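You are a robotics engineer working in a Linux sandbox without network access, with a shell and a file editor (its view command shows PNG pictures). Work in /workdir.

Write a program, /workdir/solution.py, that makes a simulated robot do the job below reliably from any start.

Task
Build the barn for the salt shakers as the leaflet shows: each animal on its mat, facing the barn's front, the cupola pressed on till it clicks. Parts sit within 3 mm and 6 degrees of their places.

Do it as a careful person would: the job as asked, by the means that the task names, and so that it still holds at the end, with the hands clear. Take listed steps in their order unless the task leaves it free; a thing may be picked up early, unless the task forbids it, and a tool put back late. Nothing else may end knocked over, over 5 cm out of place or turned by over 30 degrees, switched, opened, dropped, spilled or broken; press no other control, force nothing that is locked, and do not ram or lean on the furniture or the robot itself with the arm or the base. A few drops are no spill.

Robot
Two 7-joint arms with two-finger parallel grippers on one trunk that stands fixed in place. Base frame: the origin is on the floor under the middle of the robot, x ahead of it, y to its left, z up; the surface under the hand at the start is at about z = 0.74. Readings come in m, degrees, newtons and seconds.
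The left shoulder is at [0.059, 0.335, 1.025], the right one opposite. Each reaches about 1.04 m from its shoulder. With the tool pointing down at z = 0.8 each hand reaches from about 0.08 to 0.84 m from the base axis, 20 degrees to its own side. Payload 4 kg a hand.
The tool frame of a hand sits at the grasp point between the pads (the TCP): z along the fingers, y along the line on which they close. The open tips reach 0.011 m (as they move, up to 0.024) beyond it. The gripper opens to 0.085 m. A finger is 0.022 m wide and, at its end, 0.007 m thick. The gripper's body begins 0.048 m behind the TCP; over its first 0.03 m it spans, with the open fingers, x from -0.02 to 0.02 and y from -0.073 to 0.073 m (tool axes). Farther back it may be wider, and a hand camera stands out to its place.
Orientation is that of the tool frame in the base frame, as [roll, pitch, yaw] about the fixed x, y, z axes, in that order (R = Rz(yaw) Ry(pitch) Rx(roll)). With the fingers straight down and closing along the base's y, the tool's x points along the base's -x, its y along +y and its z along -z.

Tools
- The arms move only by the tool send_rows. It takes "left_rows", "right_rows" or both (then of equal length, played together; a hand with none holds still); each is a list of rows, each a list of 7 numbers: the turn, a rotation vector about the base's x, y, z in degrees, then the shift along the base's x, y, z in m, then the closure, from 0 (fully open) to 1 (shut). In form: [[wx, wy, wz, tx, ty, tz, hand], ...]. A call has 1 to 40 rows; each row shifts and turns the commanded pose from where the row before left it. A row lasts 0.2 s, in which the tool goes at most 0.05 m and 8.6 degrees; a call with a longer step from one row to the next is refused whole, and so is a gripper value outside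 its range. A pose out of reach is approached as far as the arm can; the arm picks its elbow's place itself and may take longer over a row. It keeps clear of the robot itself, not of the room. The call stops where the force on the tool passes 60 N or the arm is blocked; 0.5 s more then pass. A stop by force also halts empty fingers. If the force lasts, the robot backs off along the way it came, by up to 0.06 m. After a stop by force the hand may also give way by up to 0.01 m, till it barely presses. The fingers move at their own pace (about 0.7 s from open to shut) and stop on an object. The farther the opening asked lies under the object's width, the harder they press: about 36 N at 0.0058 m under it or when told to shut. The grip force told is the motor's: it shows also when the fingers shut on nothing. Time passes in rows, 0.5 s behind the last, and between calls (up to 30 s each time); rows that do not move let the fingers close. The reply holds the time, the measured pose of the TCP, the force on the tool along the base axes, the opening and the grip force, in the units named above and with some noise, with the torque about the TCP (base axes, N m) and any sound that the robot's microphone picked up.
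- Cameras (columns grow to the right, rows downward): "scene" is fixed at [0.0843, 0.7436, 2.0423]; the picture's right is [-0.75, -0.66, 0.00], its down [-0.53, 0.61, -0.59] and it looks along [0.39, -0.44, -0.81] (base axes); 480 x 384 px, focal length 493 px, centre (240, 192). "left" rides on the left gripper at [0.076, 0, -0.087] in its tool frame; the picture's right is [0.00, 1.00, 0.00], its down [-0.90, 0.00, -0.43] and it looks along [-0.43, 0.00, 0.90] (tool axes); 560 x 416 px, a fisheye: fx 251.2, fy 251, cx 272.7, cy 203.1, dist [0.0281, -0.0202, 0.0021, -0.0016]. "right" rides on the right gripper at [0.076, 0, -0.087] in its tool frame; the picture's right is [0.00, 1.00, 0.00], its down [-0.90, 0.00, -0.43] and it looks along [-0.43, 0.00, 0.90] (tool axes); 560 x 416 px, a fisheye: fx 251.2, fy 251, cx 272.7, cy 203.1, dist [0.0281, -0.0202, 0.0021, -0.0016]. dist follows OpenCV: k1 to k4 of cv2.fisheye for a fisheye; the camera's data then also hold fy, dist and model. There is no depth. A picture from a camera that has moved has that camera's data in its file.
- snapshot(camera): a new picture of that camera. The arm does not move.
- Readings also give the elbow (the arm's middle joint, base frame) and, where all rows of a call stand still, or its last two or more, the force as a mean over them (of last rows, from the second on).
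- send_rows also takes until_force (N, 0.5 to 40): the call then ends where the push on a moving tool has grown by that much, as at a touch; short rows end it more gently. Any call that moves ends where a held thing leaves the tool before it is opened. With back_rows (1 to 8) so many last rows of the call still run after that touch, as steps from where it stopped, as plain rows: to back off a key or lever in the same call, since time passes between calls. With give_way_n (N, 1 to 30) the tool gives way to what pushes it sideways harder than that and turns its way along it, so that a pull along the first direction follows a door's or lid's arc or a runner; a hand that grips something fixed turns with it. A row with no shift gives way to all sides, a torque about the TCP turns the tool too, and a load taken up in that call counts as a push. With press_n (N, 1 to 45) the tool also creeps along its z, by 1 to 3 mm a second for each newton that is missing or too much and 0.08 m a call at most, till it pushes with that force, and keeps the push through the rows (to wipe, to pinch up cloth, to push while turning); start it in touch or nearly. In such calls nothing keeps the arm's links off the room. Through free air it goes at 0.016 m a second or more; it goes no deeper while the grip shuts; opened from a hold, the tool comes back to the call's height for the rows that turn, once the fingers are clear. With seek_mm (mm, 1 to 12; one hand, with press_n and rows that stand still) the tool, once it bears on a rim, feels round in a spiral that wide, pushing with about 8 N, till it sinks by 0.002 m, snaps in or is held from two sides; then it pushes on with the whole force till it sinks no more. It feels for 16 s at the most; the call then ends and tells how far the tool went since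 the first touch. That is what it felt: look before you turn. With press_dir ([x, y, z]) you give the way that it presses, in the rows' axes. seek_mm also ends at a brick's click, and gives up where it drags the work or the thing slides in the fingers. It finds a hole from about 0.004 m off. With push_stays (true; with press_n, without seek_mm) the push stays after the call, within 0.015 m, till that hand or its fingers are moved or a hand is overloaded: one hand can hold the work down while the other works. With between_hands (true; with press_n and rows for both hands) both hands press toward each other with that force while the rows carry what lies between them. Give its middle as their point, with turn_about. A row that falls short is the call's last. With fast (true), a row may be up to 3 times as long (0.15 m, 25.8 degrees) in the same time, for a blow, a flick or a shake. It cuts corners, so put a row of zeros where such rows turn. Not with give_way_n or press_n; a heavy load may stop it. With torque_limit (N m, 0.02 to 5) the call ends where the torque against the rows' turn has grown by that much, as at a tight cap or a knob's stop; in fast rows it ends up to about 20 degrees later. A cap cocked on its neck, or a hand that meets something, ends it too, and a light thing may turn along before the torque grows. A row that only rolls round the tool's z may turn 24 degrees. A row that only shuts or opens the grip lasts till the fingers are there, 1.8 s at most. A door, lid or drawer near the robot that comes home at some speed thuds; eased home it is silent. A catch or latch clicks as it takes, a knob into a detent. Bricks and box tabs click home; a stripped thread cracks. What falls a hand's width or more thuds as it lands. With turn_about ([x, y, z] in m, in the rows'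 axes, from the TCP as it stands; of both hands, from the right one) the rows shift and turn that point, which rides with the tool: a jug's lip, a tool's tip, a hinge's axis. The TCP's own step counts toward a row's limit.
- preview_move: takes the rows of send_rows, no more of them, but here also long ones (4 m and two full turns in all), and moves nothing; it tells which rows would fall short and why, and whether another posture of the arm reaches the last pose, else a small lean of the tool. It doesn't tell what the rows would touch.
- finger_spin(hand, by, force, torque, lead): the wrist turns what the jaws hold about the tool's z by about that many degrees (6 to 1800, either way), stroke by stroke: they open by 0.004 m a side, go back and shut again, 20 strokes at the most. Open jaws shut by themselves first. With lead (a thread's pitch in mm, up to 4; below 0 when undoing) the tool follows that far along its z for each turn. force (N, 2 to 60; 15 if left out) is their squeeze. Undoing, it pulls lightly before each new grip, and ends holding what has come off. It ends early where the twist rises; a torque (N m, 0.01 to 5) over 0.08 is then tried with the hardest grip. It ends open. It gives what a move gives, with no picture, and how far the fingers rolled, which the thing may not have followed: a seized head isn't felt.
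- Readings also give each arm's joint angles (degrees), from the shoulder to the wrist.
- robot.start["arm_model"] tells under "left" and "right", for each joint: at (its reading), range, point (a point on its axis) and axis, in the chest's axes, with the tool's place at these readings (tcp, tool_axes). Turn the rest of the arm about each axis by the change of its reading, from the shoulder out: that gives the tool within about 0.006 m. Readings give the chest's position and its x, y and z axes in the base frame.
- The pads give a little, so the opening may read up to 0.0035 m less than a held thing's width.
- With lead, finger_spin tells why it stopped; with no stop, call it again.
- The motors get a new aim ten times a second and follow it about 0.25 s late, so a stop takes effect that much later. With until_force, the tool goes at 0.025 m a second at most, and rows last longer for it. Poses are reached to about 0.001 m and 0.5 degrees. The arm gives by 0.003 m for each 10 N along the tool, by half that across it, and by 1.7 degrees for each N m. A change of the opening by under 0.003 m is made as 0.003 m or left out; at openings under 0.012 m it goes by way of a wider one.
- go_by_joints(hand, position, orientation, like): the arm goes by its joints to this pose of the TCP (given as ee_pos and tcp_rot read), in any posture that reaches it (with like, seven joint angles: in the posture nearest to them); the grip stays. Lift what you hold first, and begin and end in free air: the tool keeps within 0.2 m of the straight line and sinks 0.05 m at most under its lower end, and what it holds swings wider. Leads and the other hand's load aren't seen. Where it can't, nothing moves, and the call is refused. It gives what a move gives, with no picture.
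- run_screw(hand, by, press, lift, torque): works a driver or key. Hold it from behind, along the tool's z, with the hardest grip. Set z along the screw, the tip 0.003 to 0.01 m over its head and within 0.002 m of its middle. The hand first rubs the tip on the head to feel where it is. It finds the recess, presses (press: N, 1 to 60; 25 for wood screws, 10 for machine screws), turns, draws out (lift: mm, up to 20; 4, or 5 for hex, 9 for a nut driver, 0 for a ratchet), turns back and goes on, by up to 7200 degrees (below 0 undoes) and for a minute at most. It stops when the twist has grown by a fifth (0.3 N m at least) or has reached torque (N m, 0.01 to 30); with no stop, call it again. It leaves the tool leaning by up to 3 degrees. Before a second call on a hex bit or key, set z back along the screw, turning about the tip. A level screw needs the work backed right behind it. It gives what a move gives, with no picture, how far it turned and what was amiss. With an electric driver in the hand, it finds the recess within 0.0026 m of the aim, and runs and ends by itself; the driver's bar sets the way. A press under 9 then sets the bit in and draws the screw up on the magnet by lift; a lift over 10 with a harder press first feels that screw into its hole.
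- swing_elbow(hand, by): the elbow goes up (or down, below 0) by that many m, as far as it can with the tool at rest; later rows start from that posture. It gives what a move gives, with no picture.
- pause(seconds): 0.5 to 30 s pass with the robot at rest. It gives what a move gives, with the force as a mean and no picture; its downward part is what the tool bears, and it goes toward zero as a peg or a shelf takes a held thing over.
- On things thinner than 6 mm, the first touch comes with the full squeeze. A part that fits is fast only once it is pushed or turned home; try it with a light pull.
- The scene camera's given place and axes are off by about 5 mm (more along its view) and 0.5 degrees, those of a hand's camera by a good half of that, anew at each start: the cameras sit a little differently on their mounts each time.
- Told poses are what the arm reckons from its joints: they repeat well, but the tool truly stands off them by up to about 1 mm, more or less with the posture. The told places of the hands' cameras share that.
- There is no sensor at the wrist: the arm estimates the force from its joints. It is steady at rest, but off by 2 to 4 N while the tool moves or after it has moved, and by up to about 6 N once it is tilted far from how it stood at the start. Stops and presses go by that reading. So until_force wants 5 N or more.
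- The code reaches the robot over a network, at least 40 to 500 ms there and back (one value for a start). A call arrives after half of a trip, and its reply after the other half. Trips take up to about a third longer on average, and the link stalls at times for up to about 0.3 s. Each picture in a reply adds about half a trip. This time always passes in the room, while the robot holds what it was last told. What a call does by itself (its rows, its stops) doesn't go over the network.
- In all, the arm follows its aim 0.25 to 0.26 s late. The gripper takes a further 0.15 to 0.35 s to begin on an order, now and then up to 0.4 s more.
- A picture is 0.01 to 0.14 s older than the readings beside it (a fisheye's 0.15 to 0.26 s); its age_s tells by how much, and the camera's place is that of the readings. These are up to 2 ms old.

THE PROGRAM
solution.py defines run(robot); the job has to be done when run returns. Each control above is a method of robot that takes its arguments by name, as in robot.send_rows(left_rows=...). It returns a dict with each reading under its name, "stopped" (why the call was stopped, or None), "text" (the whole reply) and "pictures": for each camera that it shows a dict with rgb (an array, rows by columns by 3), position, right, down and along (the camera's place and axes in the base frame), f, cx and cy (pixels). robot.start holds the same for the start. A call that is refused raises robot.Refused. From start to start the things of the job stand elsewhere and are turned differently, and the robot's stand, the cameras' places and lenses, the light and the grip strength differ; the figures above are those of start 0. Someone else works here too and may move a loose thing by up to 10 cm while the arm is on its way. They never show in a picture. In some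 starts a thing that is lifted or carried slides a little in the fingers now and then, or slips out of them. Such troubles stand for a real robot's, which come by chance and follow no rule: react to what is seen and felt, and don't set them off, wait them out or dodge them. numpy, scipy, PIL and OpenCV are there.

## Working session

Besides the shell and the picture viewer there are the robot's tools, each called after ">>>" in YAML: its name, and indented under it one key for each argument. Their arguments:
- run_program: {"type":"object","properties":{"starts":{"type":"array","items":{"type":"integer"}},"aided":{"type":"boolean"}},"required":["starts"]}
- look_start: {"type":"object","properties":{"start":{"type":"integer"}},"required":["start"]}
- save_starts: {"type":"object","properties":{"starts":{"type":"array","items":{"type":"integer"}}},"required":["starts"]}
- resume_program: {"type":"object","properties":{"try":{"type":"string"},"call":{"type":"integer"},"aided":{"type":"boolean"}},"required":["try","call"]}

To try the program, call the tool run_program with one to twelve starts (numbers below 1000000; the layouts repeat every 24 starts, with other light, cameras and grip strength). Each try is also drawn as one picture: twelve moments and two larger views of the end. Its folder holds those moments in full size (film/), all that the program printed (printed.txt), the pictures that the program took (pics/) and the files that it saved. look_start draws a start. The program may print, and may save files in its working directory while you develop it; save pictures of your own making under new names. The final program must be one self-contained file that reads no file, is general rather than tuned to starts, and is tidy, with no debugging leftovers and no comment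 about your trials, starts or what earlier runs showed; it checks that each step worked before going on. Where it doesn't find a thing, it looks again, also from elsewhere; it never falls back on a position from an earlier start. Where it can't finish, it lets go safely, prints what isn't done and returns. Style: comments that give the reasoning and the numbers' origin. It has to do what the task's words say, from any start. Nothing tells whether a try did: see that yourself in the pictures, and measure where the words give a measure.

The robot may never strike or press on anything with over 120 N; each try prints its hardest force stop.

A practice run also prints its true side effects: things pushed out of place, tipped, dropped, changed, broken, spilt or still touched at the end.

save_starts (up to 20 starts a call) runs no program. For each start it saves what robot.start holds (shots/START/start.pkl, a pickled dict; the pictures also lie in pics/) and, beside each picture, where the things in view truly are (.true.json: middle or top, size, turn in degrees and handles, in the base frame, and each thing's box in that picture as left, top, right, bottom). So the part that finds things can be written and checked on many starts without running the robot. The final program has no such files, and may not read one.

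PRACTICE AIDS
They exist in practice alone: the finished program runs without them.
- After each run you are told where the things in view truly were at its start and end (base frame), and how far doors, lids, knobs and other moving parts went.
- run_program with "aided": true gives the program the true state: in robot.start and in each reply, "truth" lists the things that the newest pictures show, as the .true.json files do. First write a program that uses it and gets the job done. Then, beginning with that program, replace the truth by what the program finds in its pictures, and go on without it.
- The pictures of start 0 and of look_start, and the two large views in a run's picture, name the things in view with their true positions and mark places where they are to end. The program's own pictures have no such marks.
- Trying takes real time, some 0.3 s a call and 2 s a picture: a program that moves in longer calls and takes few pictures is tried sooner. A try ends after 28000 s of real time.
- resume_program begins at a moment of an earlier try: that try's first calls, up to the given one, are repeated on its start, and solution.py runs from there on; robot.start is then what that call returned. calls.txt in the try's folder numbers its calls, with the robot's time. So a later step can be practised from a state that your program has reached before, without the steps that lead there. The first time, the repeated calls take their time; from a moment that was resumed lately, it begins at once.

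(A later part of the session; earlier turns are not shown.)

View /workdir/runs/026_start97/film.png

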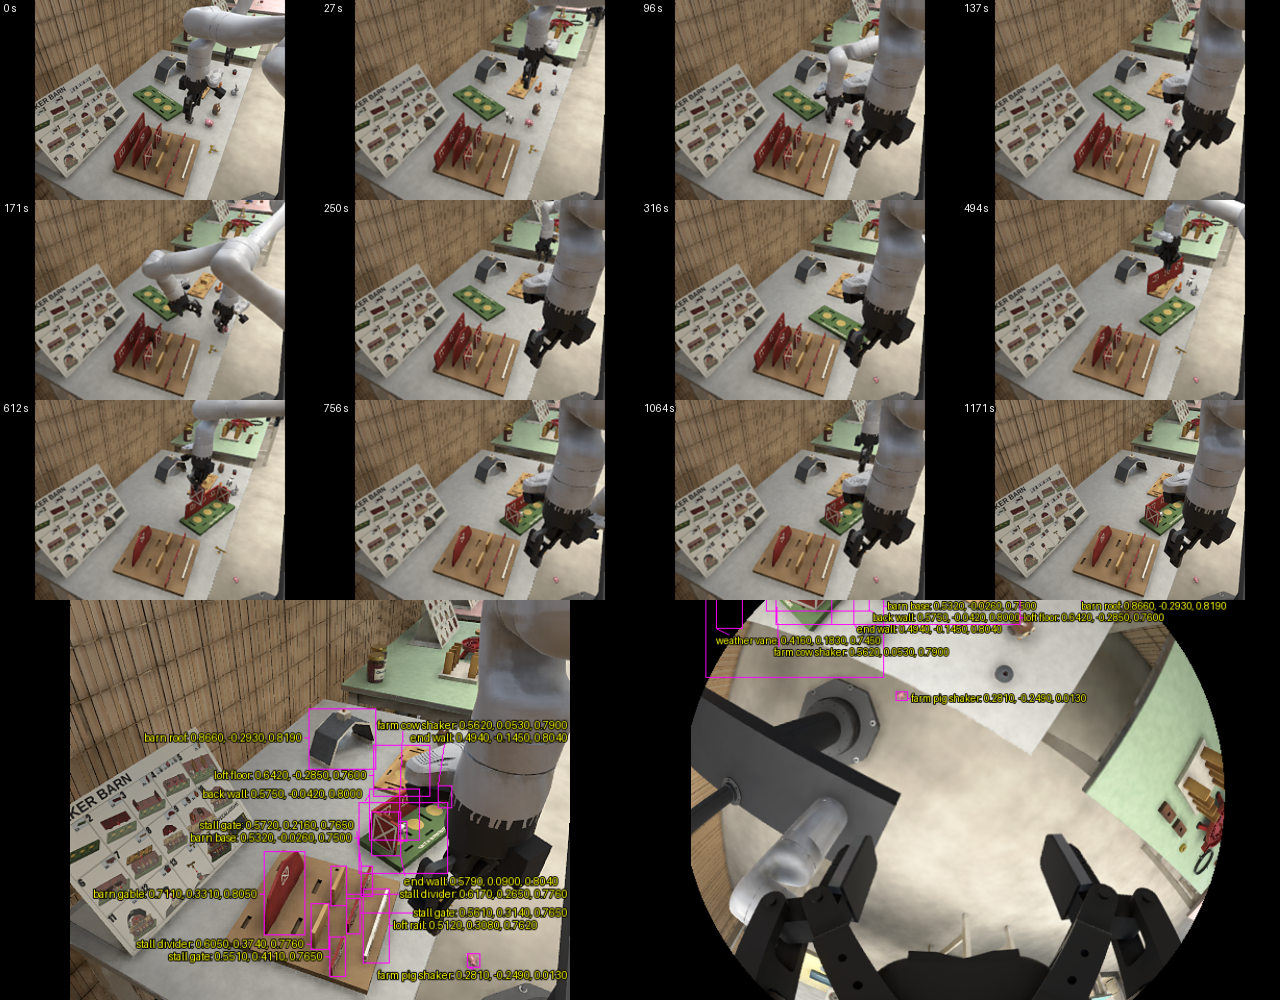

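```bash
cd /workdir; grep -v "   \. " runs/026_start97/log.txt | cut -c1-220 | head -110
```

```text
  21   51.5 search rack (800,) p0.88 (array([634.9, 321.9, 756. , -83.7]), array([0., 0., 1.])) cpu 4
  21   51.5 search base (800,) p0.92 (array([810.2,   1. , 760. , -21.6]), array([0., 0., 1.])) cpu 3
  21   51.5 search loft (800,) p0.88 (array([ 641.2, -284.3,  752. ,   87.8]), array([0., 0., 1.])) cpu 2
  21   51.5 search roof (800,) p0.68 (array([ 864.6, -291.8,  750. ,   73.1]), array([0., 0., 1.])) cpu 2
  21   51.5 search leaflet (300,) p0.68 (array([901.9, 369.5, 746. , -90.9]), array([ 0. , -0.5,  0.9])) cpu 4
  21   51.5 search owl (800,) p0.86 (array([ 498.6,  -52.2,  740. , -105.5]), array([0., 0., 1.])) cpu 6
  21   51.5 search hen (800,) p0.88 (array([ 541.9, -253.9,  740. ,  -28.7]), array([0., 0., 1.])) cpu 5
  21   51.5 search pig (800,) p0.77 (array([ 507. ,   46.2,  740. , -114.6]), array([0., 0., 1.])) cpu 6
  21   51.5 search cupola (800,) p0.93 (array([ 499.9, -512.8,  740. , -119.5]), array([0., 0., 1.])) cpu 6
  21   51.5 search rabbit (800,) p0.80 (array([ 456.2, -271.1,  740. ,  -66.5]), array([0., 0., 1.])) cpu 5
  21   51.5 search cow (800,) p0.73 (array([596. ,  65. , 740. ,  91.9]), array([0., 0., 1.])) cpu 6
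  21   51.5 search vane (800,) p0.75 (array([431.7, 187. , 746.2,  93. ]), array([ 0. ,  1. , -0.2])) cpu 6
  21   51.5 ===== lay_base
  21   51.5 plan cow ('0.0', 'right', None)  cpu 0
  24   89.7 refit cow True p0.49 moved [ 0.1 -0.9  0.  -0.5] at [596.9  65.1 740.   91.4]
  24   89.7 refit pig True p0.71 moved [-0.3  0.4  0.   0.8] at [ 507.4   46.3  740.  -113.8]
  24   89.7 GRIP cow right tip [ 0.   5.  18.2] w 29.5 lean 0 open 50 margin 8.0
  33  116.7 measure cow views [33, 32] p0.34 shift [-0.4 -1.8  0.2 -1.4  0.6 -1.4] rel 
  35  124.2 lower True above 0.2
  39  129.0 refit cow True p0.67 moved [-0.   0.7  0.  -0.1] at [ 499.9 -359.5  740.   -20.1]
  39  129.0 plan pig ('0.0', 'right', None)  cpu 0
  43  146.9 refit pig True p0.75 moved [-0.   0.7  0.  -0.3] at [ 508.1   46.1  740.  -114.1]
  43  146.9 refit owl True p0.85 moved [ 0.6  1.3  0.  -1.4] at [ 499.6  -53.1  740.  -106.9]
  43  146.9 GRIP pig right tip [0.  2.  7.8] w 30.0 lean 0 open 50 margin 8.0
  53  167.6 measure pig views [53, 52] p0.51 shift [-1.   0.2 -0.3  0.2  1.3  0.6] rel 
  55  174.7 lower True above -0.2
  59  179.3 refit pig True p0.65 moved [ 0.4 -0.6  0.  -0.1] at [ 434.4   81.   740.  -110.5]
  59  179.3 plan owl ('0.0', 'right', None)  cpu 0
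  62  189.0 refit owl True p0.77 moved [-0.5 -0.5  0.  -0.5] at [ 499.3  -52.5  740.  -107.3]
  62  189.0 GRIP owl right tip [ 0.   2.5 14.4] w 40.4 lean 0 open 60 margin 8.0
  72  221.3 measure owl views [72, 71] p0.71 shift [ 0.9  0.7  0.1 -0.2 -2.2  9.1] rel 
  75  233.2 lower True above 0.1
  80  242.0 refit owl True p0.72 moved [ 0.2 -0.3  0.   0.9] at [ 588.1 -491.4  740.   -19.2]
  80  242.0 plan base ('2.4', 'right', None)  cpu 0
  84  256.0 refit base True p0.95 moved [ 0.5  0.8  0.  -0. ] at [811.    1.6 760.  -21.6]
  84  256.0 GRIP base right tip [-83.2   6.1  -3.1] w 74.2 lean 24 open 76 margin 8.0
  87  262.3 refit base True p0.93 moved [ 0.5 -0.1  0.  -0. ] at [811.5   1.3 760.  -21.7]
  95  284.2 !! lay_base the base has slipped out of the fingers
  95  284.2 !!!!! RECOVER base the base has slipped out of the fingers
 105  315.8 shows right gate True p0.77
 105  315.8 shows pig False p0.06
 105  315.8 search pig (['base', 'pig'],) p0.18 (array([461.4,  85.4, 740. , -50.6]), array([0., 0., 1.])) cpu 1
 105  315.8 search pig (['base', 'pig'],) p0.00 (array([ 432. ,   90.4,  735. , -122. ]), array([ 0.1, -0.2,  1. ])) cpu 0
 105  315.8 search base (['pig'],) p0.81 (array([539.9,  74.2, 760. , 164.7]), array([0., 0., 1.])) cpu 1
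 105  315.8 shows right gate True p0.77
 105  315.8 shows pig False p-0.12
 105  315.8 search pig ([],) p0.09 (array([373.6,  93.4, 740. , 154.6]), array([0., 0., 1.])) cpu 1
 105  315.8 search pig ([],) p0.04 (array([539. ,  69.1, 764.8, 161.9]), array([-0.1,  0. ,  1. ])) cpu 1
 105  315.8 search pig ([],) p0.18 (array([496.6, 174.8, 775.6,  -6.1]), array([-0.1,  0.9,  0.5])) cpu 13
 105  315.8 search pig ([],) p0.10 (array([378.5,  69.6, 772.6, 169.2]), array([0.5, 0.4, 0.8])) cpu 26
 105  315.8 ===== lay_base
 105  315.8 plan base ('0.0', 'right', None)  cpu 0
 107  349.6 refit base True p0.69 moved [-0.2  0.9  0.   0.1] at [539.9  73.3 760.  164.9]
 107  349.6 GRIP base right tip [ 0.   0.  -6.3] w 74.2 lean 0 open 76 margin 8.0
 110  355.7 refit base False p0.59 moved [0. 0. 0. 0.] at [539.9  73.3 760.  164.9]
 112  359.6 !! grip the base is not where it was
 112  359.6 !! take the base is not where it was
 112  359.6 !! lay_base the base is not where it was
 112  359.6 !!!!! RECOVER base the base is not where it was
 121  384.4 shows pig False p0.09
 121  384.4 search pig (['base', 'pig'],) p0.24 (array([458.6,  81.3, 740. , 112.1]), array([0., 0., 1.])) cpu 1
 121  384.4 search pig (['base', 'pig'],) p0.00 (array([ 437.3,   94.9,  731.8, -119.1]), array([ 0. , -0.2,  1. ])) cpu 0
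 121  384.4 search base (['pig'],) p0.81 (array([540.2,  74. , 760. , 164.8]), array([0., 0., 1.])) cpu 1
 121  384.4 shows pig False p-0.13
 121  384.4 search pig ([],) p0.23 (array([386.8,  -1.5, 740. ,  97.5]), array([0., 0., 1.])) cpu 1
 121  384.4 search pig ([],) p0.00 (array([ 426.8,   76.6,  748.9, -108.8]), array([-0. ,  0.3,  1. ])) cpu 1
 121  384.4 search pig ([],) p0.16 (array([ 439.9,  173.5,  768.4, -156.9]), array([0.9, 0.3, 0.2])) cpu 15
 121  384.4 search pig ([],) p0.15 (array([444.9, 171.8, 780.3,  -7.7]), array([ 0.9, -0.5,  0.1])) cpu 36
 121  384.4 ===== lay_base
 121  384.4 plan base ('0.0', 'left', None)  cpu 0
 124  424.0 refit base True p0.81 moved [ 0.5 -0.8  0.   0.1] at [539.9  74.9 760.  164.8]
 124  424.0 GRIP base left tip [ 0.   0.  -6.3] w 74.2 lean 0 open 76 margin 8.0
 127  430.1 refit base True p0.77 moved [-0.5  0.4  0.  -0. ] at [540.3  74.3 760.  164.8]
 137  452.1 measure base views [137, 136] p0.79 shift [-0.8  0.4  1.1 -2.2 -0.3 -0.1] rel 
 139  462.6 lower True above -0.9
 143  467.5 refit base True p0.88 moved [-0.2  0.4  0.   0.1] at [ 531.2  -25.   760.  -110. ]
 143  467.5 ===== back wall
 143  467.5 plan back wall ('1.2', 'left', None)  cpu 0
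 146  477.5 refit rack True p0.76 moved [-0.2  0.7  0.  -0. ] at [635.5 322.2 756.  -83.7]
 146  477.5 shows back wall True p0.73
 146  477.5 GRIP back wall left tip [ 0.  0. 68.] w 8.0 lean 0 open 22 margin 7.0
 149  483.6 refit rack True p0.76 moved [ 0.  -0.1  0.  -0.1] at [635.5 322.2 756.  -83.8]
 157  506.6 refit base True p0.90 moved [ 0.9 -0.5  0.  -0.1] at [ 530.4  -25.8  760.  -110.1]
 157  506.6 measure back wall views [157, 156] p0.92 shift [-0.5  0.1  0.9  0.  -0.1 -0. ] rel [-1.7  1.4 25.7 -0.1 -0.1  0.2]
 160  517.6 lower True above 0.8
 161  517.6 refit base True p0.89 moved [-0.1  0.3  0.   0. ] at [ 530.8  -25.8  760.  -110.1]
 165  522.8 refit base True p0.88 moved [-0.1 -0.2  0.  -0. ] at [ 530.6  -25.6  760.  -110.1]
 165  522.8 measure back wall views [165, 164] p0.86 shift [-0.2 -0.  -0.3 -0.1  0.   0.1] rel [-0.5  0.   0.5 -0.2 -0.1 -0.1]
 165  522.8 ===== right end wall
 165  522.8 plan right end wall ('0.0', 'left', None)  cpu 0
 168  532.5 refit rack True p0.80 moved [-0.4 -0.2  0.   0.1] at [635.2 322.5 756.  -83.7]
 168  532.5 shows right end wall True p0.74
 168  532.5 GRIP right end wall left tip [ 0.  0. 62.] w 8.0 lean 0 open 28 margin 8.0
 171  538.6 refit rack True p0.77 moved [ 0.2 -0.4  0.   0.1] at [634.8 322.3 756.  -83.7]
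 179  560.8 refit base True p0.89 moved [-0.6  0.3  0.   0. ] at [ 531.   -25.2  760.  -110.1]
 179  560.8 measure right end wall views [179, 178] p0.90 shift [ 0.7  0.6 -9.9  0.   0.3 -0. ] rel [  -7.7   -0.7   15.6    0.5    0.  -179.9]
 182  567.0 refit base True p0.89 moved [ 0.1  0.1  0.  -0. ] at [ 531.1  -25.3  760.  -110.1]
 182  567.0 measure right end wall views [182, 181] p0.92 shift [-0.2 -0.2  0.1  0.   0.  -0. ] rel [   0.3    0.3   25.8    0.6    0.  -179.9]
 184  575.7 lower True above 0.6
 185  575.7 refit base True p0.89 moved [0.1 0.2 0.  0. ] at [ 531.3  -25.5  760.  -110.1]
 189  581.0 refit base True p0.89 moved [-0.  -0.4  0.   0. ] at [ 530.9  -25.3  760.  -110. ]
 189  581.0 measure right end wall views [189, 188] p0.94 shift [ 0.5  0.3 -0.2  0.1 -0.3  0. ] rel [   0.8   -0.4    0.3   -0.1   -0.1 -180. ]
 189  581.0 ===== left end wall
 189  581.0 plan left end wall ('0.0', 'left', None)  cpu 0
 193  593.5 refit rack True p0.80 moved [-0.1 -0.   0.  -0.1] at [634.8 322.4 756.  -83.7]
 193  593.5 shows left end wall True p0.74
 193  593.5 GRIP left end wall left tip [ 0.  0. 62.] w 8.0 lean 0 open 28 margin 8.0
 196  599.5 refit rack True p0.79 moved [ 0.2  0.3  0.  -0. ] at [635.1 322.2 756.  -83.8]
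 204  622.9 refit base True p0.90 moved [-0.1 -0.1  0.  -0.1] at [ 530.8  -25.2  760.  -110.2]
 204  622.9 measure left end wall views [204, 203] p0.89 shift [ 1.1 -0.1 -0.4 -0.  -0.   0. ] rel [  -7.9    0.6   24.5    0.3    0.2 -179.9]
```

```bash
cd /workdir; cat src/h_handling.py
```

```text
# ----------------------------------------------------------------------------
# Looking: the hands as movers of their cameras.
# ----------------------------------------------------------------------------

ARM_GAP = 45                    # between the two arms


class Looker:
    def __init__(self, robot):
        self.link = Link(robot)
        self.hands = [Hand(self.link, side) for side in ("left", "right")]
        self.scene = Scene()
        self.hunts = collections.Counter()      # how often the whole table has been searched for a thing

    def other(self, hand):
        return self.hands[hand is self.hands[0]]

    def loads(self):
        return [(SHAPES[hand.load], hand.pose @ hand.held) for hand in self.hands if hand.load]

    def travel(self, hand, goal, opening=None):
        """Take a hand to a pose by the lowest clear way. A load comes down by feel, and stays short if it meets something."""
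        if hand.flipped and goal is not hand.arm.home:
            self.rest(hand)
        other = self.other(hand)
        body = hand.body if opening is None else functools.partial(hand.body, width=opening)
        room = Room([TABLE, *self.scene.things(), *other.body(other.aim)])
        routes = (hand.arm.route(hand.aim, goal, body, room, gap, hand.read("joint angles")[6])
                  for gap in (LOADED_GAP, CRUISE_GAP, NARROW_GAP)[not hand.load:])
        up, across, down = next(filter(None, routes), (None,) * 3)
        if up is None:
            raise Setback(f"there is no clear way for the {hand.side} hand")
        if opening is not None:
            hand.opening = opening
        # Two still rows at each corner, which the arm would otherwise cut.
        path = up + up[-1:] * 2 + across
        if hand.load and down:
            hand.follow(path or [hand.aim])
            if hand.feel(between(hand.aim, goal, 5, 2)):
                hand.move(raised(hand.aim, 10), 5)
        else:
            hand.follow([*path, *path[-1:] * 2 * bool(down), *down[:-1], goal])

    def rest(self, hand):
        """An idle hand waits at its home, so that the arms never cross."""
        if hand.load:
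            return
        home, other = hand.arm.home, self.other(hand)
        if apart(hand.aim, home)[0] > 5:
            self.travel(hand, home, OPEN)
        # Choosing the elbow's place from move to move, the robot can wind the arm up until its first joint is at its stop.
        first, second = hand.read("joint angles")[:2]
        wound = hand.flipped or second < 0 or abs(first - hand.arm.joints(home)[0]) > 50
        if wound and Room(other.body(other.aim)).clears(hand.body(home), 150):
            with contextlib.suppress(Setback):
                hand.unfold()

    def picture(self, hand, shot=None):
        picture, other = hand.picture(shot), self.other(hand)
        picture.riders += bare_hand(other.pose, other.width)
        return picture

    def look(self, hand, targets, unlike=(), keep_off=()):
        """A picture of some things from a good place, or None where the hand has none. The
        hand stays on its own side of the other one, which may move through `keep_off`."""
        other, arm, body = self.other(hand), hand.arm, functools.partial(hand.body, width=OPEN)
        limbs = [*other.body(other.aim), *keep_off]
        hiders = [thing for thing in self.scene.things() + bare_hand(other.aim, other.width)
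                  if not any(thing[1] is T for _, T in targets)]
        room, apart_from = Room([TABLE, *self.scene.things(), *targets, *limbs]), Room(limbs)

        def allowed(tool):
            aside = arm.sign * (arm.wrist(tool) + arm.shoulder - other.arm.wrist(other.aim) - other.arm.shoulder)[1]
            return aside > 130 and room.clears(body(tool), 28) and apart_from.clears(body(tool), ARM_GAP)
        for tool in viewpoints(hand, targets, hiders, unlike, allowed):
            if tool is hand.aim and hand.opening == OPEN:
                return self.picture(hand)
            if arm.route(tool, arm.home, body, room, CRUISE_GAP):
                with contextlib.suppress(Setback):
                    self.travel(hand, tool, OPEN)
                    return self.picture(hand)
        return None

    def both_views(self, hand, targets, keep_off=()):
        """Pictures of some things from this hand where it is, and from the other one."""
        second = self.look(self.other(hand), targets, [(hand.pose @ hand.mount)[:3, 3]], keep_off)
        return [self.picture(hand)] + ([second] if second else [])

    def look_round(self, targets, count, pictures=()):
        """These pictures and more of some things, from new sides, by whichever hands are free: first the nearer one."""
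        pictures, side = list(pictures), np.mean(bounds(targets), axis=0)[1]
        count += len(pictures)
        near, far = sorted(self.hands, key=lambda hand: -hand.arm.sign * side)
        for hand in (near, near, far, near, far):
            if not hand.load and len(pictures) < count:
                self.rest(self.other(hand))
                pictures += filter(None, [self.look(hand, targets, [picture.camera[:3, 3] for picture in pictures])])
        return pictures

    def overview(self):
        """Pictures of the whole table. The first ones also tell how the cameras sit."""
        pictures = []
        for hand in self.hands:
            self.rest(self.other(hand))
            shots = []
            for x, y, z, yaw, lean in SURVEY[hand.side]:
                tool = pose(x, y * hand.arm.sign, z, pitch=-lean) @ pose(yaw=yaw) @ DOWN
                if self.scene.room().clears(hand.body(tool, OPEN), CRUISE_GAP):
                    self.travel(hand, tool, OPEN)
                    shots.append(hand.snapshot())
            if hand.mount is MOUNT:
                hand.calibrate(shots)
            pictures += [hand.picture(shot) for shot in shots]
        return pictures

    def find(self, name):
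        """Look for a thing round where it was, then from yet other sides, and failing that, all over the table."""
        scene, pictures = self.scene, []
        if name in scene.poses:
            x, y, _ = apply(scene.poses[name], SHAPES[name].middle)
            # It may have been moved by 100 or toppled by its own length, or else it has rolled.
            for count, reach, floor in ((3, 140, scene.floors((x, y), 10, [name])[0].height), (2, 230, 0)):
                spot, taken = Shape(box(1.35 * reach, 1.35 * reach, (0, 50), RED)), len(pictures)
                pictures = self.look_round([(spot, pose(x, y, TABLE_Z + floor))], count, pictures)
                pictures += [self.picture(hand) for hand in self.hands if hand.load and not taken]
                for picture in pictures[taken:]:
                    picture.riders += self.loads()
                if scene.take_stock(name, pictures, reach):
                    return
        if not self.loads():
            self.hunts[name] += 1
            if self.hunts[name] > 2:
                raise Lost(f"the {name} is not to be found")
            if scene.locate(name, self.overview(), TABLE_MIDDLE, 800):
                return
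        raise Missing(name, "is nowhere to be seen")

    def confirm(self, name, pictures, loads=()):
        """Make sure from close pictures that a thing is where it is thought to be, and correct that place."""
        foot = self.scene.foot(name)
        if not self.scene.refit(foot, pictures, loads):
            raise Missing(foot, "is not where it was")
        if name != foot and not self.scene.shows(name, pictures):
            raise Missing(name, "is not where it was")

    def measure(self, name, guesses, pictures, support, freedom, pivot=None, possible=lambda T: True):
        """The presence and pose of a thing that is not in the scene, as measured from a support."""
        thing, scene = [(SHAPES[name], np.eye(4))], self.scene
        # The thing comes first: it hides part of its support, and its edges must not be taken for the support's.
        rough = [fit(thing, guess, pictures, scene.things(), freedom, pivot, levels=(5, 3, 1.7)) for guess in guesses]
        # Fits of a half-hidden thing differ by some 0.03 for no reason; the first guess, the expected one, wins such ties.
        guess = max(rough, key=lambda found: (possible(found.pose), found.score + 0.04 * (found is rough[0]))).pose
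        if support:
            self.confirm(scene.foot(support), pictures, placed(thing, guess))
            scene.align(support, pictures, placed(thing, guess))
        T = fit(thing, guess, pictures, scene.things(), freedom, pivot, levels=(1.7, 1)).pose
        return presence(placed(thing, T), pictures, scene.things()), T


# ----------------------------------------------------------------------------
# Handling: pick and place, with the other hand's camera as a second eye.
# ----------------------------------------------------------------------------

IN_HAND = (4, 2, 4, 4, 7, 4)    # how far a thing may sit from where it was aimed at, in the tool's axes
IN_FLAT_GRIP = (4, 1, 4, 0, 7, 0)       # flat faces can only slide along the pads
IN_PINCH = (1.5, 1, 1.5, 3, 8, 3)
AT_REST = (3, 3, 2, 3, 3, 6)    # and from where it was let go
SEATED = 2.5                    # a part that stops higher than this over its place stands on something
RETRIES = 3                     # of a delivery, before the load is put back
SKIM = 2                        # fingertips that push a thing go this high over what it lies on

# A carry under way: `goal` tells the thing's place, which moves with what is seen of its support.
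# `origin` is the same pair for where it came from, if it stood there as it should.
Errand = collections.namedtuple("Errand", "name plan goal support origin")


def pushes(scene, name):
    """Pushes that would leave a thing better placed, best first, as (a point in it for the fingertips, shift)."""
    shape, T = SHAPES[name], scene.poses[name]
    for socket in scene.sockets(name) if name in RACK_PLACES else ():
        if within(T, socket, 6, 40) and not within(T, socket, 6, 8):
            # A plate that leans in its slots is pushed near its top, to a little beyond upright.
            top, upright = (apply(U, (0, 0, shape.high[2] - 12)) for U in (T, socket))
            yield top, (upright - top) * (1.1, 1.1, 0)
            return
    low, high = bounds([(shape, T)])
    floor, middle = max(low[2], TABLE_Z), (low + high) / 2
    beside = Room([thing for thing in scene.things([name]) if bounds([thing])[1][2] > floor + 3])
    touching = min(1, beside.gap([(shape, T)], 2) - 1)      # it may lie on one of them

    def drawback(shift):
        """For being near other things, outside the hands' easy reach, or near the table's edge."""
        at = (middle + shift)[:2]
        easy, safe = np.clip(at, (400, -400), (620, 400)), np.clip(at, scene.extent[0][:2] + 15, scene.extent[1][:2] - 15)
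        return (60 - beside.gap([(shape, shifted(T, shift))], 60)) / 20 + norm(at - easy) / 50 + norm(at - safe) / 10 + norm(shift) / 200
    shifts = [far * pose(yaw=bearing)[:3, 0] for bearing in range(0, 360, 15) for far in (40, 80, 120)]
    rated, now = [(drawback(shift), shift) for shift in shifts], drawback(np.zeros(3))
    for cost, shift in sorted(rated, key=lambda option: option[0]):
        if cost < now - 0.3 and beside.clears([(shape, shifted(T, shift * share)) for share in (0.25, 0.5, 0.75)], touching):
            yield np.r_[middle[:2], floor + SKIM], shift


def sweeps(hands, scene, name):
    """Ways for the shut fingertips to make such a push, best first, as (hand, tool's first pose, shift)."""
    itself = Room([(SHAPES[name], scene.poses[name])])
    for point, shift in pushes(scene, name):
        beside = Room([thing for thing in scene.things([name]) if bounds([thing])[1][2] > point[2] + 1])
        behind = pose(*point, math.degrees(math.atan2(-shift[1], -shift[0])))
        stances = [(hand, behind @ pose(0, aside, yaw=turn, pitch=pitch, roll=roll) @ pose(z=tip_reach(0) + 0.15 * abs(pitch + roll)) @ DOWN, aside)
                   for hand in hands for aside in (0, -8, 8, -16, 16) for turn in (0, 90, 180, 270)
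                   for pitch, roll in ((0, 0), (-30, 0), (30, 0), (0, -30), (0, 30))]
        stances = [(effort(hand.arm, tool) + abs(aside) / 20, hand, tool) for hand, tool, aside in stances]
        for _, hand, tool in sorted((option for option in stances if option[0] < math.inf), key=lambda option: option[0])[:40]:
            # The fingers come down just behind the thing, in a line that meets it.
            lined = (shifted(tool, -back * unit(shift)) for back in itertools.count(0, 2))
            start = next(U for U in lined if itself.clears([(gripper(0), raised(U, up)) for up in (0, 10, 25, 50)], 2.5))
            way = [raised(start, up) for up in (10, 25, 50)] + [shifted(start, shift * share) for share in np.linspace(0, 1, 6)]
            if (not within(start, tool, 1, 1) and all(hand.arm.ease(U) > 0 and beside.clears(hand.body(U, 0), 2) for U in way)
                    and beside.clears(hand.body(raised(way[-1], 70), OPEN), 10)):
                yield hand, start, shift


class Handler(Looker):
    def __init__(self, robot):
        super().__init__(robot)
        self.errand, self.hitches = None, 0             # the carry under way, and the setbacks that it has had
        self.deliveries = collections.Counter()
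        self.tried = collections.defaultdict(list)      # grasps with which a thing did not get to its place

    def rated(self, name, grasps):
        """These grasps, each made dearer for every time that it or one like it has failed."""
        return [grasp._replace(cost=grasp.cost + 0.5 * sum(within(grasp.tool, tool, 8, 25) for tool in self.tried[name]))
                for grasp in grasps]

    def plan(self, name, goals, least=LEAST_GAP):
        """How to carry a thing to one of some goals: with one hand if possible."""
        scene, shape = self.scene, SHAPES[name]
        grasps = self.rated(name, GRASPS[shape] + (spare_grasps(shape) if scene.fallen(name) else []))
        carry = Carry(self.hands, name, scene.poses[name], goals, scene.room([name]), grasps, least=least)
        return carry.direct() or carry.relayed(list(scene.spots(60, [name])))

    def approach(self, name, hand, grasp):
        """Bring the open hand before a thing and look at it; tell how to go in."""
        scene = self.scene
        self.tried[name].append(grasp.tool)
        way = access(name, scene.poses[name], grasp, scene.room([name]))
        self.rest(self.other(hand))
        self.travel(hand, scene.poses[name] @ grasp.ready() @ pose(z=-way.retreat), way.opening)
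        pictures = [self.picture(hand)]
        self.confirm(name, pictures)
        # The open hand spans 73 to either side, so small things close by have to be known well, too.
        for other, T in scene.poses.items():
            if other != name and other in SMALL and not scene.supports[other] and within(T, scene.poses[name], 100, 181):
                scene.refit(other, pictures, levels=(3, 1.7))
        way = access(name, scene.poses[name], grasp, scene.room([name]))
        if way is None:
            raise Setback(f"there is less room for the fingers at the {name} than there seemed to be")
        return way

    def grip(self, name, where, hand, grasp, way):
        """Go in and close on a thing; back out again if that does not look or feel as it should."""
        outside, thing = hand.aim, where()
        ready = thing @ grasp.ready()
        hand.opening = way.opening
        hand.move(ready @ pose(z=-way.retreat), 8)
        try:
            if hand.feel(between(hand.aim, ready, 5, 2)):
                raise Missing(name, "has something in the fingers' way")
            # Someone may have moved it since the last look. The fingers tell that of a thing
            # that stands alone, but in a rack they might close on its neighbour.
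            if name in self.scene.poses and (grasp.felt or self.scene.supports[name]):
                self.confirm(self.scene.foot(name), [self.picture(hand)])
            if grasp.felt:
                thing = where()
                hand.move(thing @ grasp.ready(), 2)
                hand.feel(between(hand.aim, thing @ grasp.ready(-5), 2, 2))
                up = thing[:3, :3] @ grasp.up
                if (hand.pose - thing @ grasp.tool)[:3, 3] @ up > 3.5:
                    raise Setback(f"the fingers did not get down beside the {name}")
                # The fingers grow longer as they close.
                hand.send([shifted(hand.aim, up * (0.4 + tip_rise(grasp.width) - tip_rise(way.opening)))])
            hand.open_to(0)
            if grasp.settled:
                thing, grasp = thing @ grasp.tool @ inv(grasp.settled.tool), grasp.settled
            # The pads give, so that a held thing reads up to 3.5 too narrow.
            if not max(grasp.width - 6, 1.2) < hand.width < grasp.width + 5:
                raise Missing(name, f"let the fingers close to {hand.width:.0f} mm, not to {grasp.width:.0f}")
        except Setback:
            hand.open_to(way.opening)
            hand.send([*between(hand.aim, ready, 5, 2), *between(ready, outside, 12, 4)])
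            raise
        hand.load, hand.grasp = name, grasp._replace(tool=frame(apply(inv(thing), hand.pose[:3, 3]), grasp.tool[:3, :3]))

    def take(self, name, hand, grasp):
        self.grip(name, lambda: self.scene.poses[name], hand, grasp, self.approach(name, hand, grasp))
        support = self.scene.supports[name]
        self.scene.remove(name)
        # The heaviest part weighs 5 N; one that takes 20 is caught on something.
        if hand.feel(between(hand.aim, raised(hand.aim, CLEAR), 4, 2), force=20):
            self.release(hand, support)
            raise Missing(name, "did not come up")

    def measure_load(self, hand, pictures, support):
        """Find how the load sits in the fingers, in which it may have slid down or swung; tell whether it was seen."""
        name, tool, skin = hand.load, hand.pose, SHAPES[hand.load].skin(2.5)

        def gaps(T):
            """How far each point of the load is from either pad."""
            return np.array([pad.outside(apply(inv(tool) @ T, skin)) for pad in gripper(round(hand.width)).solids[:2]])
        if hand.grasp.felt:     # held by so little, it could not slide and stay
            freedom, slips = IN_PINCH, [(swing, 0) for swing in sorted(range(-90, 91, 15), key=abs)]
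        else:
            freedom = IN_FLAT_GRIP if name not in SMALL and hand.width < 35 else IN_HAND
            slips = [*itertools.product((0, -15, 15, -35, 35, -55, 55, -80, 80), (0, 8)), (0, 15)]
        touched = np.mean([skin[gap < gap.min() + 1].mean(0) for gap in gaps(tool @ hand.held)], axis=0)
        pivot = tool @ pose(*apply(hand.held, touched))
        guesses = [raised(pivot @ pose(pitch=swing) @ inv(pivot) @ tool @ hand.held, -slide) for swing, slide in slips]
        seen, T = self.measure(name, guesses, pictures, support, freedom, pivot, lambda T: gaps(T).min(1).max() < 3)
        # The fingers prove that it is there, and in the hand's shadow its presence can be as low as 0.25.
        if seen > 0.3:
            hand.grasp = hand.grasp._replace(tool=inv(T) @ tool)
        return seen > 0.3

    def hand_over(self):
        name, plan, goal, *_ = self.errand
        giver, taker = plan.hand, plan.then.hand

        def where():
            return giver.pose @ giver.held

        def way_in():
            """None if the thing has slid or swung so far in the giver's fingers that the plan no longer fits."""
            return within(giver.grasp.tool, plan.grasp.tool, 12, 15) and access(
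                name, where(), plan.then.grasp, Room(bare_hand(giver.pose, giver.width))) or None
        self.rest(taker)
        if not way_in():
            plan = Carry(self.hands, name, where(), [goal()], self.scene.room(), holder=giver).relayed(list(self.scene.spots(60)))
            if plan is None:
                self.hitches = max(self.hitches, RETRIES)       # trying that again would change nothing
                raise Setback(f"the {name} sits so in the fingers that the other hand cannot take it")
            self.errand = self.errand._replace(plan=plan)
        self.travel(giver, plan.meeting @ inv(giver.held))
        way = way_in()
        if way:
            self.travel(taker, where() @ plan.then.grasp.tool @ pose(z=-way.retreat), way.opening)
            # If a glare hides it, it is taken as the giver has felt it.
            self.measure_load(giver, [self.picture(hand) for hand in (giver, taker)], None)
            way = way_in()
        if not way:
            raise Setback(f"the {name} has shifted in the fingers")
        self.grip(name, where, taker, plan.then.grasp, way)
        self.let_go(giver, giver.grasp._replace(up=None), Room(bare_hand(taker.pose, taker.width)))
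        self.rest(giver)

    def line_up(self, hand, goal, support):
        """Hold the load over its goal, as both cameras see it. Returns the tool's pose for the goal."""
        name = hand.load
        self.travel(hand, hover(name, goal(), self.scene.room()) @ inv(hand.held))
        for _ in range(4):
            before = goal() @ inv(hand.held)
            later = hand.body(before) + hand.body(before @ pose(z=-70), OPEN) + hand.body(before @ pose(z=-120), OPEN)
            if not self.measure_load(hand, self.both_views(hand, self.loads(), later), support) and support:
                raise Setback(f"the {name} is not to be seen in the fingers")
            tool = goal() @ inv(hand.held)
            if not Room(self.scene.things()).clears(bare_hand(tool, hand.width), -0.5):       # the table is met by feel
                raise Setback(f"the {name} has swung so far in the fingers that they would knock something")
            hand.move(raised(tool, HOVER), 3)
            # A small correction is made to within the arm's 0.5 mm; a larger one is looked at again.
            if within(before, tool, 4, 4) or not support:
                return tool
        raise Setback(f"the {name} does not stay put in the fingers")

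    def lower(self, hand, tool, support):
        """Let the load down into its place; tell whether it got there. The arm gives by 0.3 mm for each
        newton, so aiming 1.5 too deep seats a tab with 5 N. An animal would only be pushed askew by that."""
        name, low = hand.load, raised(tool, CLEAR - 2)
        hand.feel([*between(hand.aim, low, 4, 2), *between(low, raised(tool, -0.5 if name in ANIMALS else -1.5), 2, 2)], force=8)
        # A tab or stem that catches on its hole's rim stops up to 13 too high.
        if SEATED < hand.pose[2, 3] - tool[2, 3] < 14 and support and name not in ANIMALS:
            hand.press(12, seek_mm=3)
        return -4 < hand.pose[2, 3] - tool[2, 3] < SEATED      # deeper than that, it has given way in the fingers

    def let_go(self, hand, grasp, room):
        """Open the fingers no more than needed, and draw them back."""
        thing = hand.pose @ hand.held
        way = access(hand.load, thing, grasp, room) or Access(min(max(grasp.width + 7, 13), OPEN), 0, 70)
        hand.load = None
        hand.open_to(way.opening)
        free = shifted(hand.aim, (thing @ grasp.ready() - thing @ grasp.tool)[:3, 3])
        hand.follow([*between(hand.aim, free, 4, 2), *between(free, free @ pose(z=-way.retreat), 10, 2)])

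    def release(self, hand, support):
        room = self.scene.room()
        self.scene.add(hand.load, hand.pose @ hand.held, support)
        self.let_go(hand, hand.grasp, room)

    def place(self, hand, goal, support):
        name = hand.load
        self.rest(self.other(hand))
        for _ in range(3):
            tool = self.line_up(hand, goal, support)
            try:
                if self.lower(hand, tool, support):
                    if support:         # someone may have moved that since the last look
                        self.confirm(self.scene.foot(support), [self.picture(hand)], self.loads())
                    return self.release(hand, support)
            finally:
                if hand.load:
                    hand.move(raised(tool, HOVER), 4)
        raise Setback(f"the {name} does not go down into its place")

    def inspect(self, name, pictures):
        """Measure where a thing has come to rest."""
        guess, support = self.scene.poses[name], self.scene.supports[name]
        if not support:
            rest = max(RESTS[name], key=lambda rest: rest[2, :3] @ guess[2, :3])
            self.scene.move(name, pose(*guess[:2, 3], yaw=heading(guess)) @ rest)
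            return self.confirm(name, pictures)
        self.scene.remove(name)
        try:
            seen, T = self.measure(name, [guess, guess @ pose(yaw=180)] if name == "vane" else [guess], pictures, support, AT_REST)
        finally:
            self.scene.add(name, guess, support)
        if seen < THERE:
            raise Missing(name, "is not to be seen where it was put")
        self.scene.poses[name] = T

    def deliver(self):
        """Take what is held to its place, and see how it stands there."""
        name, plan, goal, support, _ = self.errand
        if plan.then and plan.hand.load:
            self.hand_over()
        hand = (plan.then or plan).hand
        self.place(hand, goal, support)
        self.deliveries[name, support] += 1
        self.tried[name].clear()
        self.inspect(name, self.both_views(hand, [(SHAPES[name], self.scene.poses[name])]))

    def carry(self, name, goals, support=None, plan=None):
        """Bring a thing to one of some goals."""
        plan = plan or self.plan(name, goals())
        if plan is None:
            raise Missing(name, "has no grasp that takes it to its place")
        origin = None if self.scene.fallen(name) else (self.scene.mark(name), self.scene.supports[name])
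        self.errand, self.hitches = Errand(name, plan, lambda: goals()[plan.goal], support, origin), 0
        self.take(name, plan.hand, plan.grasp)
        self.deliver()

    def set_down(self, hand):
        """Put a load down as it hangs in the fingers: on free table, or where it is if the hand gets to none."""
        name, room = hand.load, Room(self.scene.things())
        x0, y0, _ = apply(hand.aim @ hand.held, SHAPES[name].middle)
        drop = bounds(hand.body(hand.aim)[:3])[0][2] - TABLE_Z
        tools = (shifted(hand.aim, (x - x0, y - y0, HOVER - drop))
                 for _, x, y in sorted(self.scene.spots(40), key=lambda spot: spot[0] + math.hypot(spot[1] - x0, spot[2] - y0) / 100))
        self.rest(self.other(hand))
        for tool in itertools.islice((T for T in tools if hand.arm.ease(T) > 0.2 and room.clears(hand.body(T, OPEN) + hand.body(T), 25)), 3):
            try:
                self.travel(hand, tool)
                break
            except Missing:
                raise
            except Setback:
                continue
        drop = bounds(hand.body(hand.aim)[:3])[0][2] - TABLE_Z
        hand.feel(between(hand.aim, raised(hand.aim, -drop - 3), 4, 2))
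        self.release(hand, None)

    def shove(self, name):
        """Push a thing to where it has more room or is nearer, and find it there. Tell whether there was a way to."""
        scene, old = self.scene, self.scene.poses[name]
        hand, start, shift = next(sweeps(self.hands, scene, name), (None,) * 3)
        if hand is None:
            return False
        self.rest(self.other(hand))
        self.travel(hand, raised(start, 70), 0)
        self.confirm(name, [self.picture(hand)])
        start = shifted(start, (scene.poses[name] - old)[:3, 3])
        hand.move(raised(start, 70), 8)
        hand.feel(between(hand.aim, raised(start, -SKIM - 1), 3, 2))
        if hand.pose[2, 3] < start[2, 3] + 2:
            hand.send([raised(hand.aim, SKIM)])
            start = hand.aim
            hand.feel(between(start, shifted(start, shift), 4, 2), force=10)
            scene.move(name, shifted(scene.poses[name], (hand.aim - start)[:3, 3] * (1, 1, 0)))
            hand.send([shifted(hand.aim, -4 * unit(shift))])
        hand.move(raised(hand.aim, 70), 8)
        self.find(name)
        return True

    def withdraw(self, hand):
        """Take an empty hand home from wherever it is; among things, it rises before it opens."""
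        if not self.scene.room().clears(bare_hand(hand.aim, OPEN), 15):
            start = hand.arm.coordinates(hand.aim)
            hand.send(hand.arm.leg(start, start + (0, 0, 70, 0, 0, 0), 15))
        try:
            self.rest(hand)
        except Setback:
            hand.rise()
            hand.aim = hand.pose
            if hand.aim[2, 3] < hand.arm.home[2, 3] - 60:
                raise
            hand.unfold()

    def recover(self, setback):
        """Learn how things stand after a setback, and get the hands empty: at the load's goal, if that can be done."""
        missing = isinstance(setback, Missing)
        if missing and setback.last is not None:
            self.scene.add(setback.name, setback.last)
        self.link.call("pause", seconds=1)
        for hand in self.hands:
            hand.aim = hand.pose
            hand.check_load()
            if not hand.load:
                self.withdraw(hand)
        if missing and all(hand.load != setback.name for hand in self.hands):
            self.find(setback.name)
        self.hitches += 1
        holder = next((hand for hand in self.hands if hand.load), None)
        if holder is None:
            return
        name, _, _, _, origin = self.errand
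        if self.hitches > RETRIES + (2 if origin else 0):
            self.set_down(holder)
            raise Missing(name, "had to be put down")
        if self.hitches > RETRIES:      # back where it came from, it can be taken anew
            self.errand = Errand(name, Plan(0, holder, holder.grasp, 0), *origin, origin)
        self.deliver()
```

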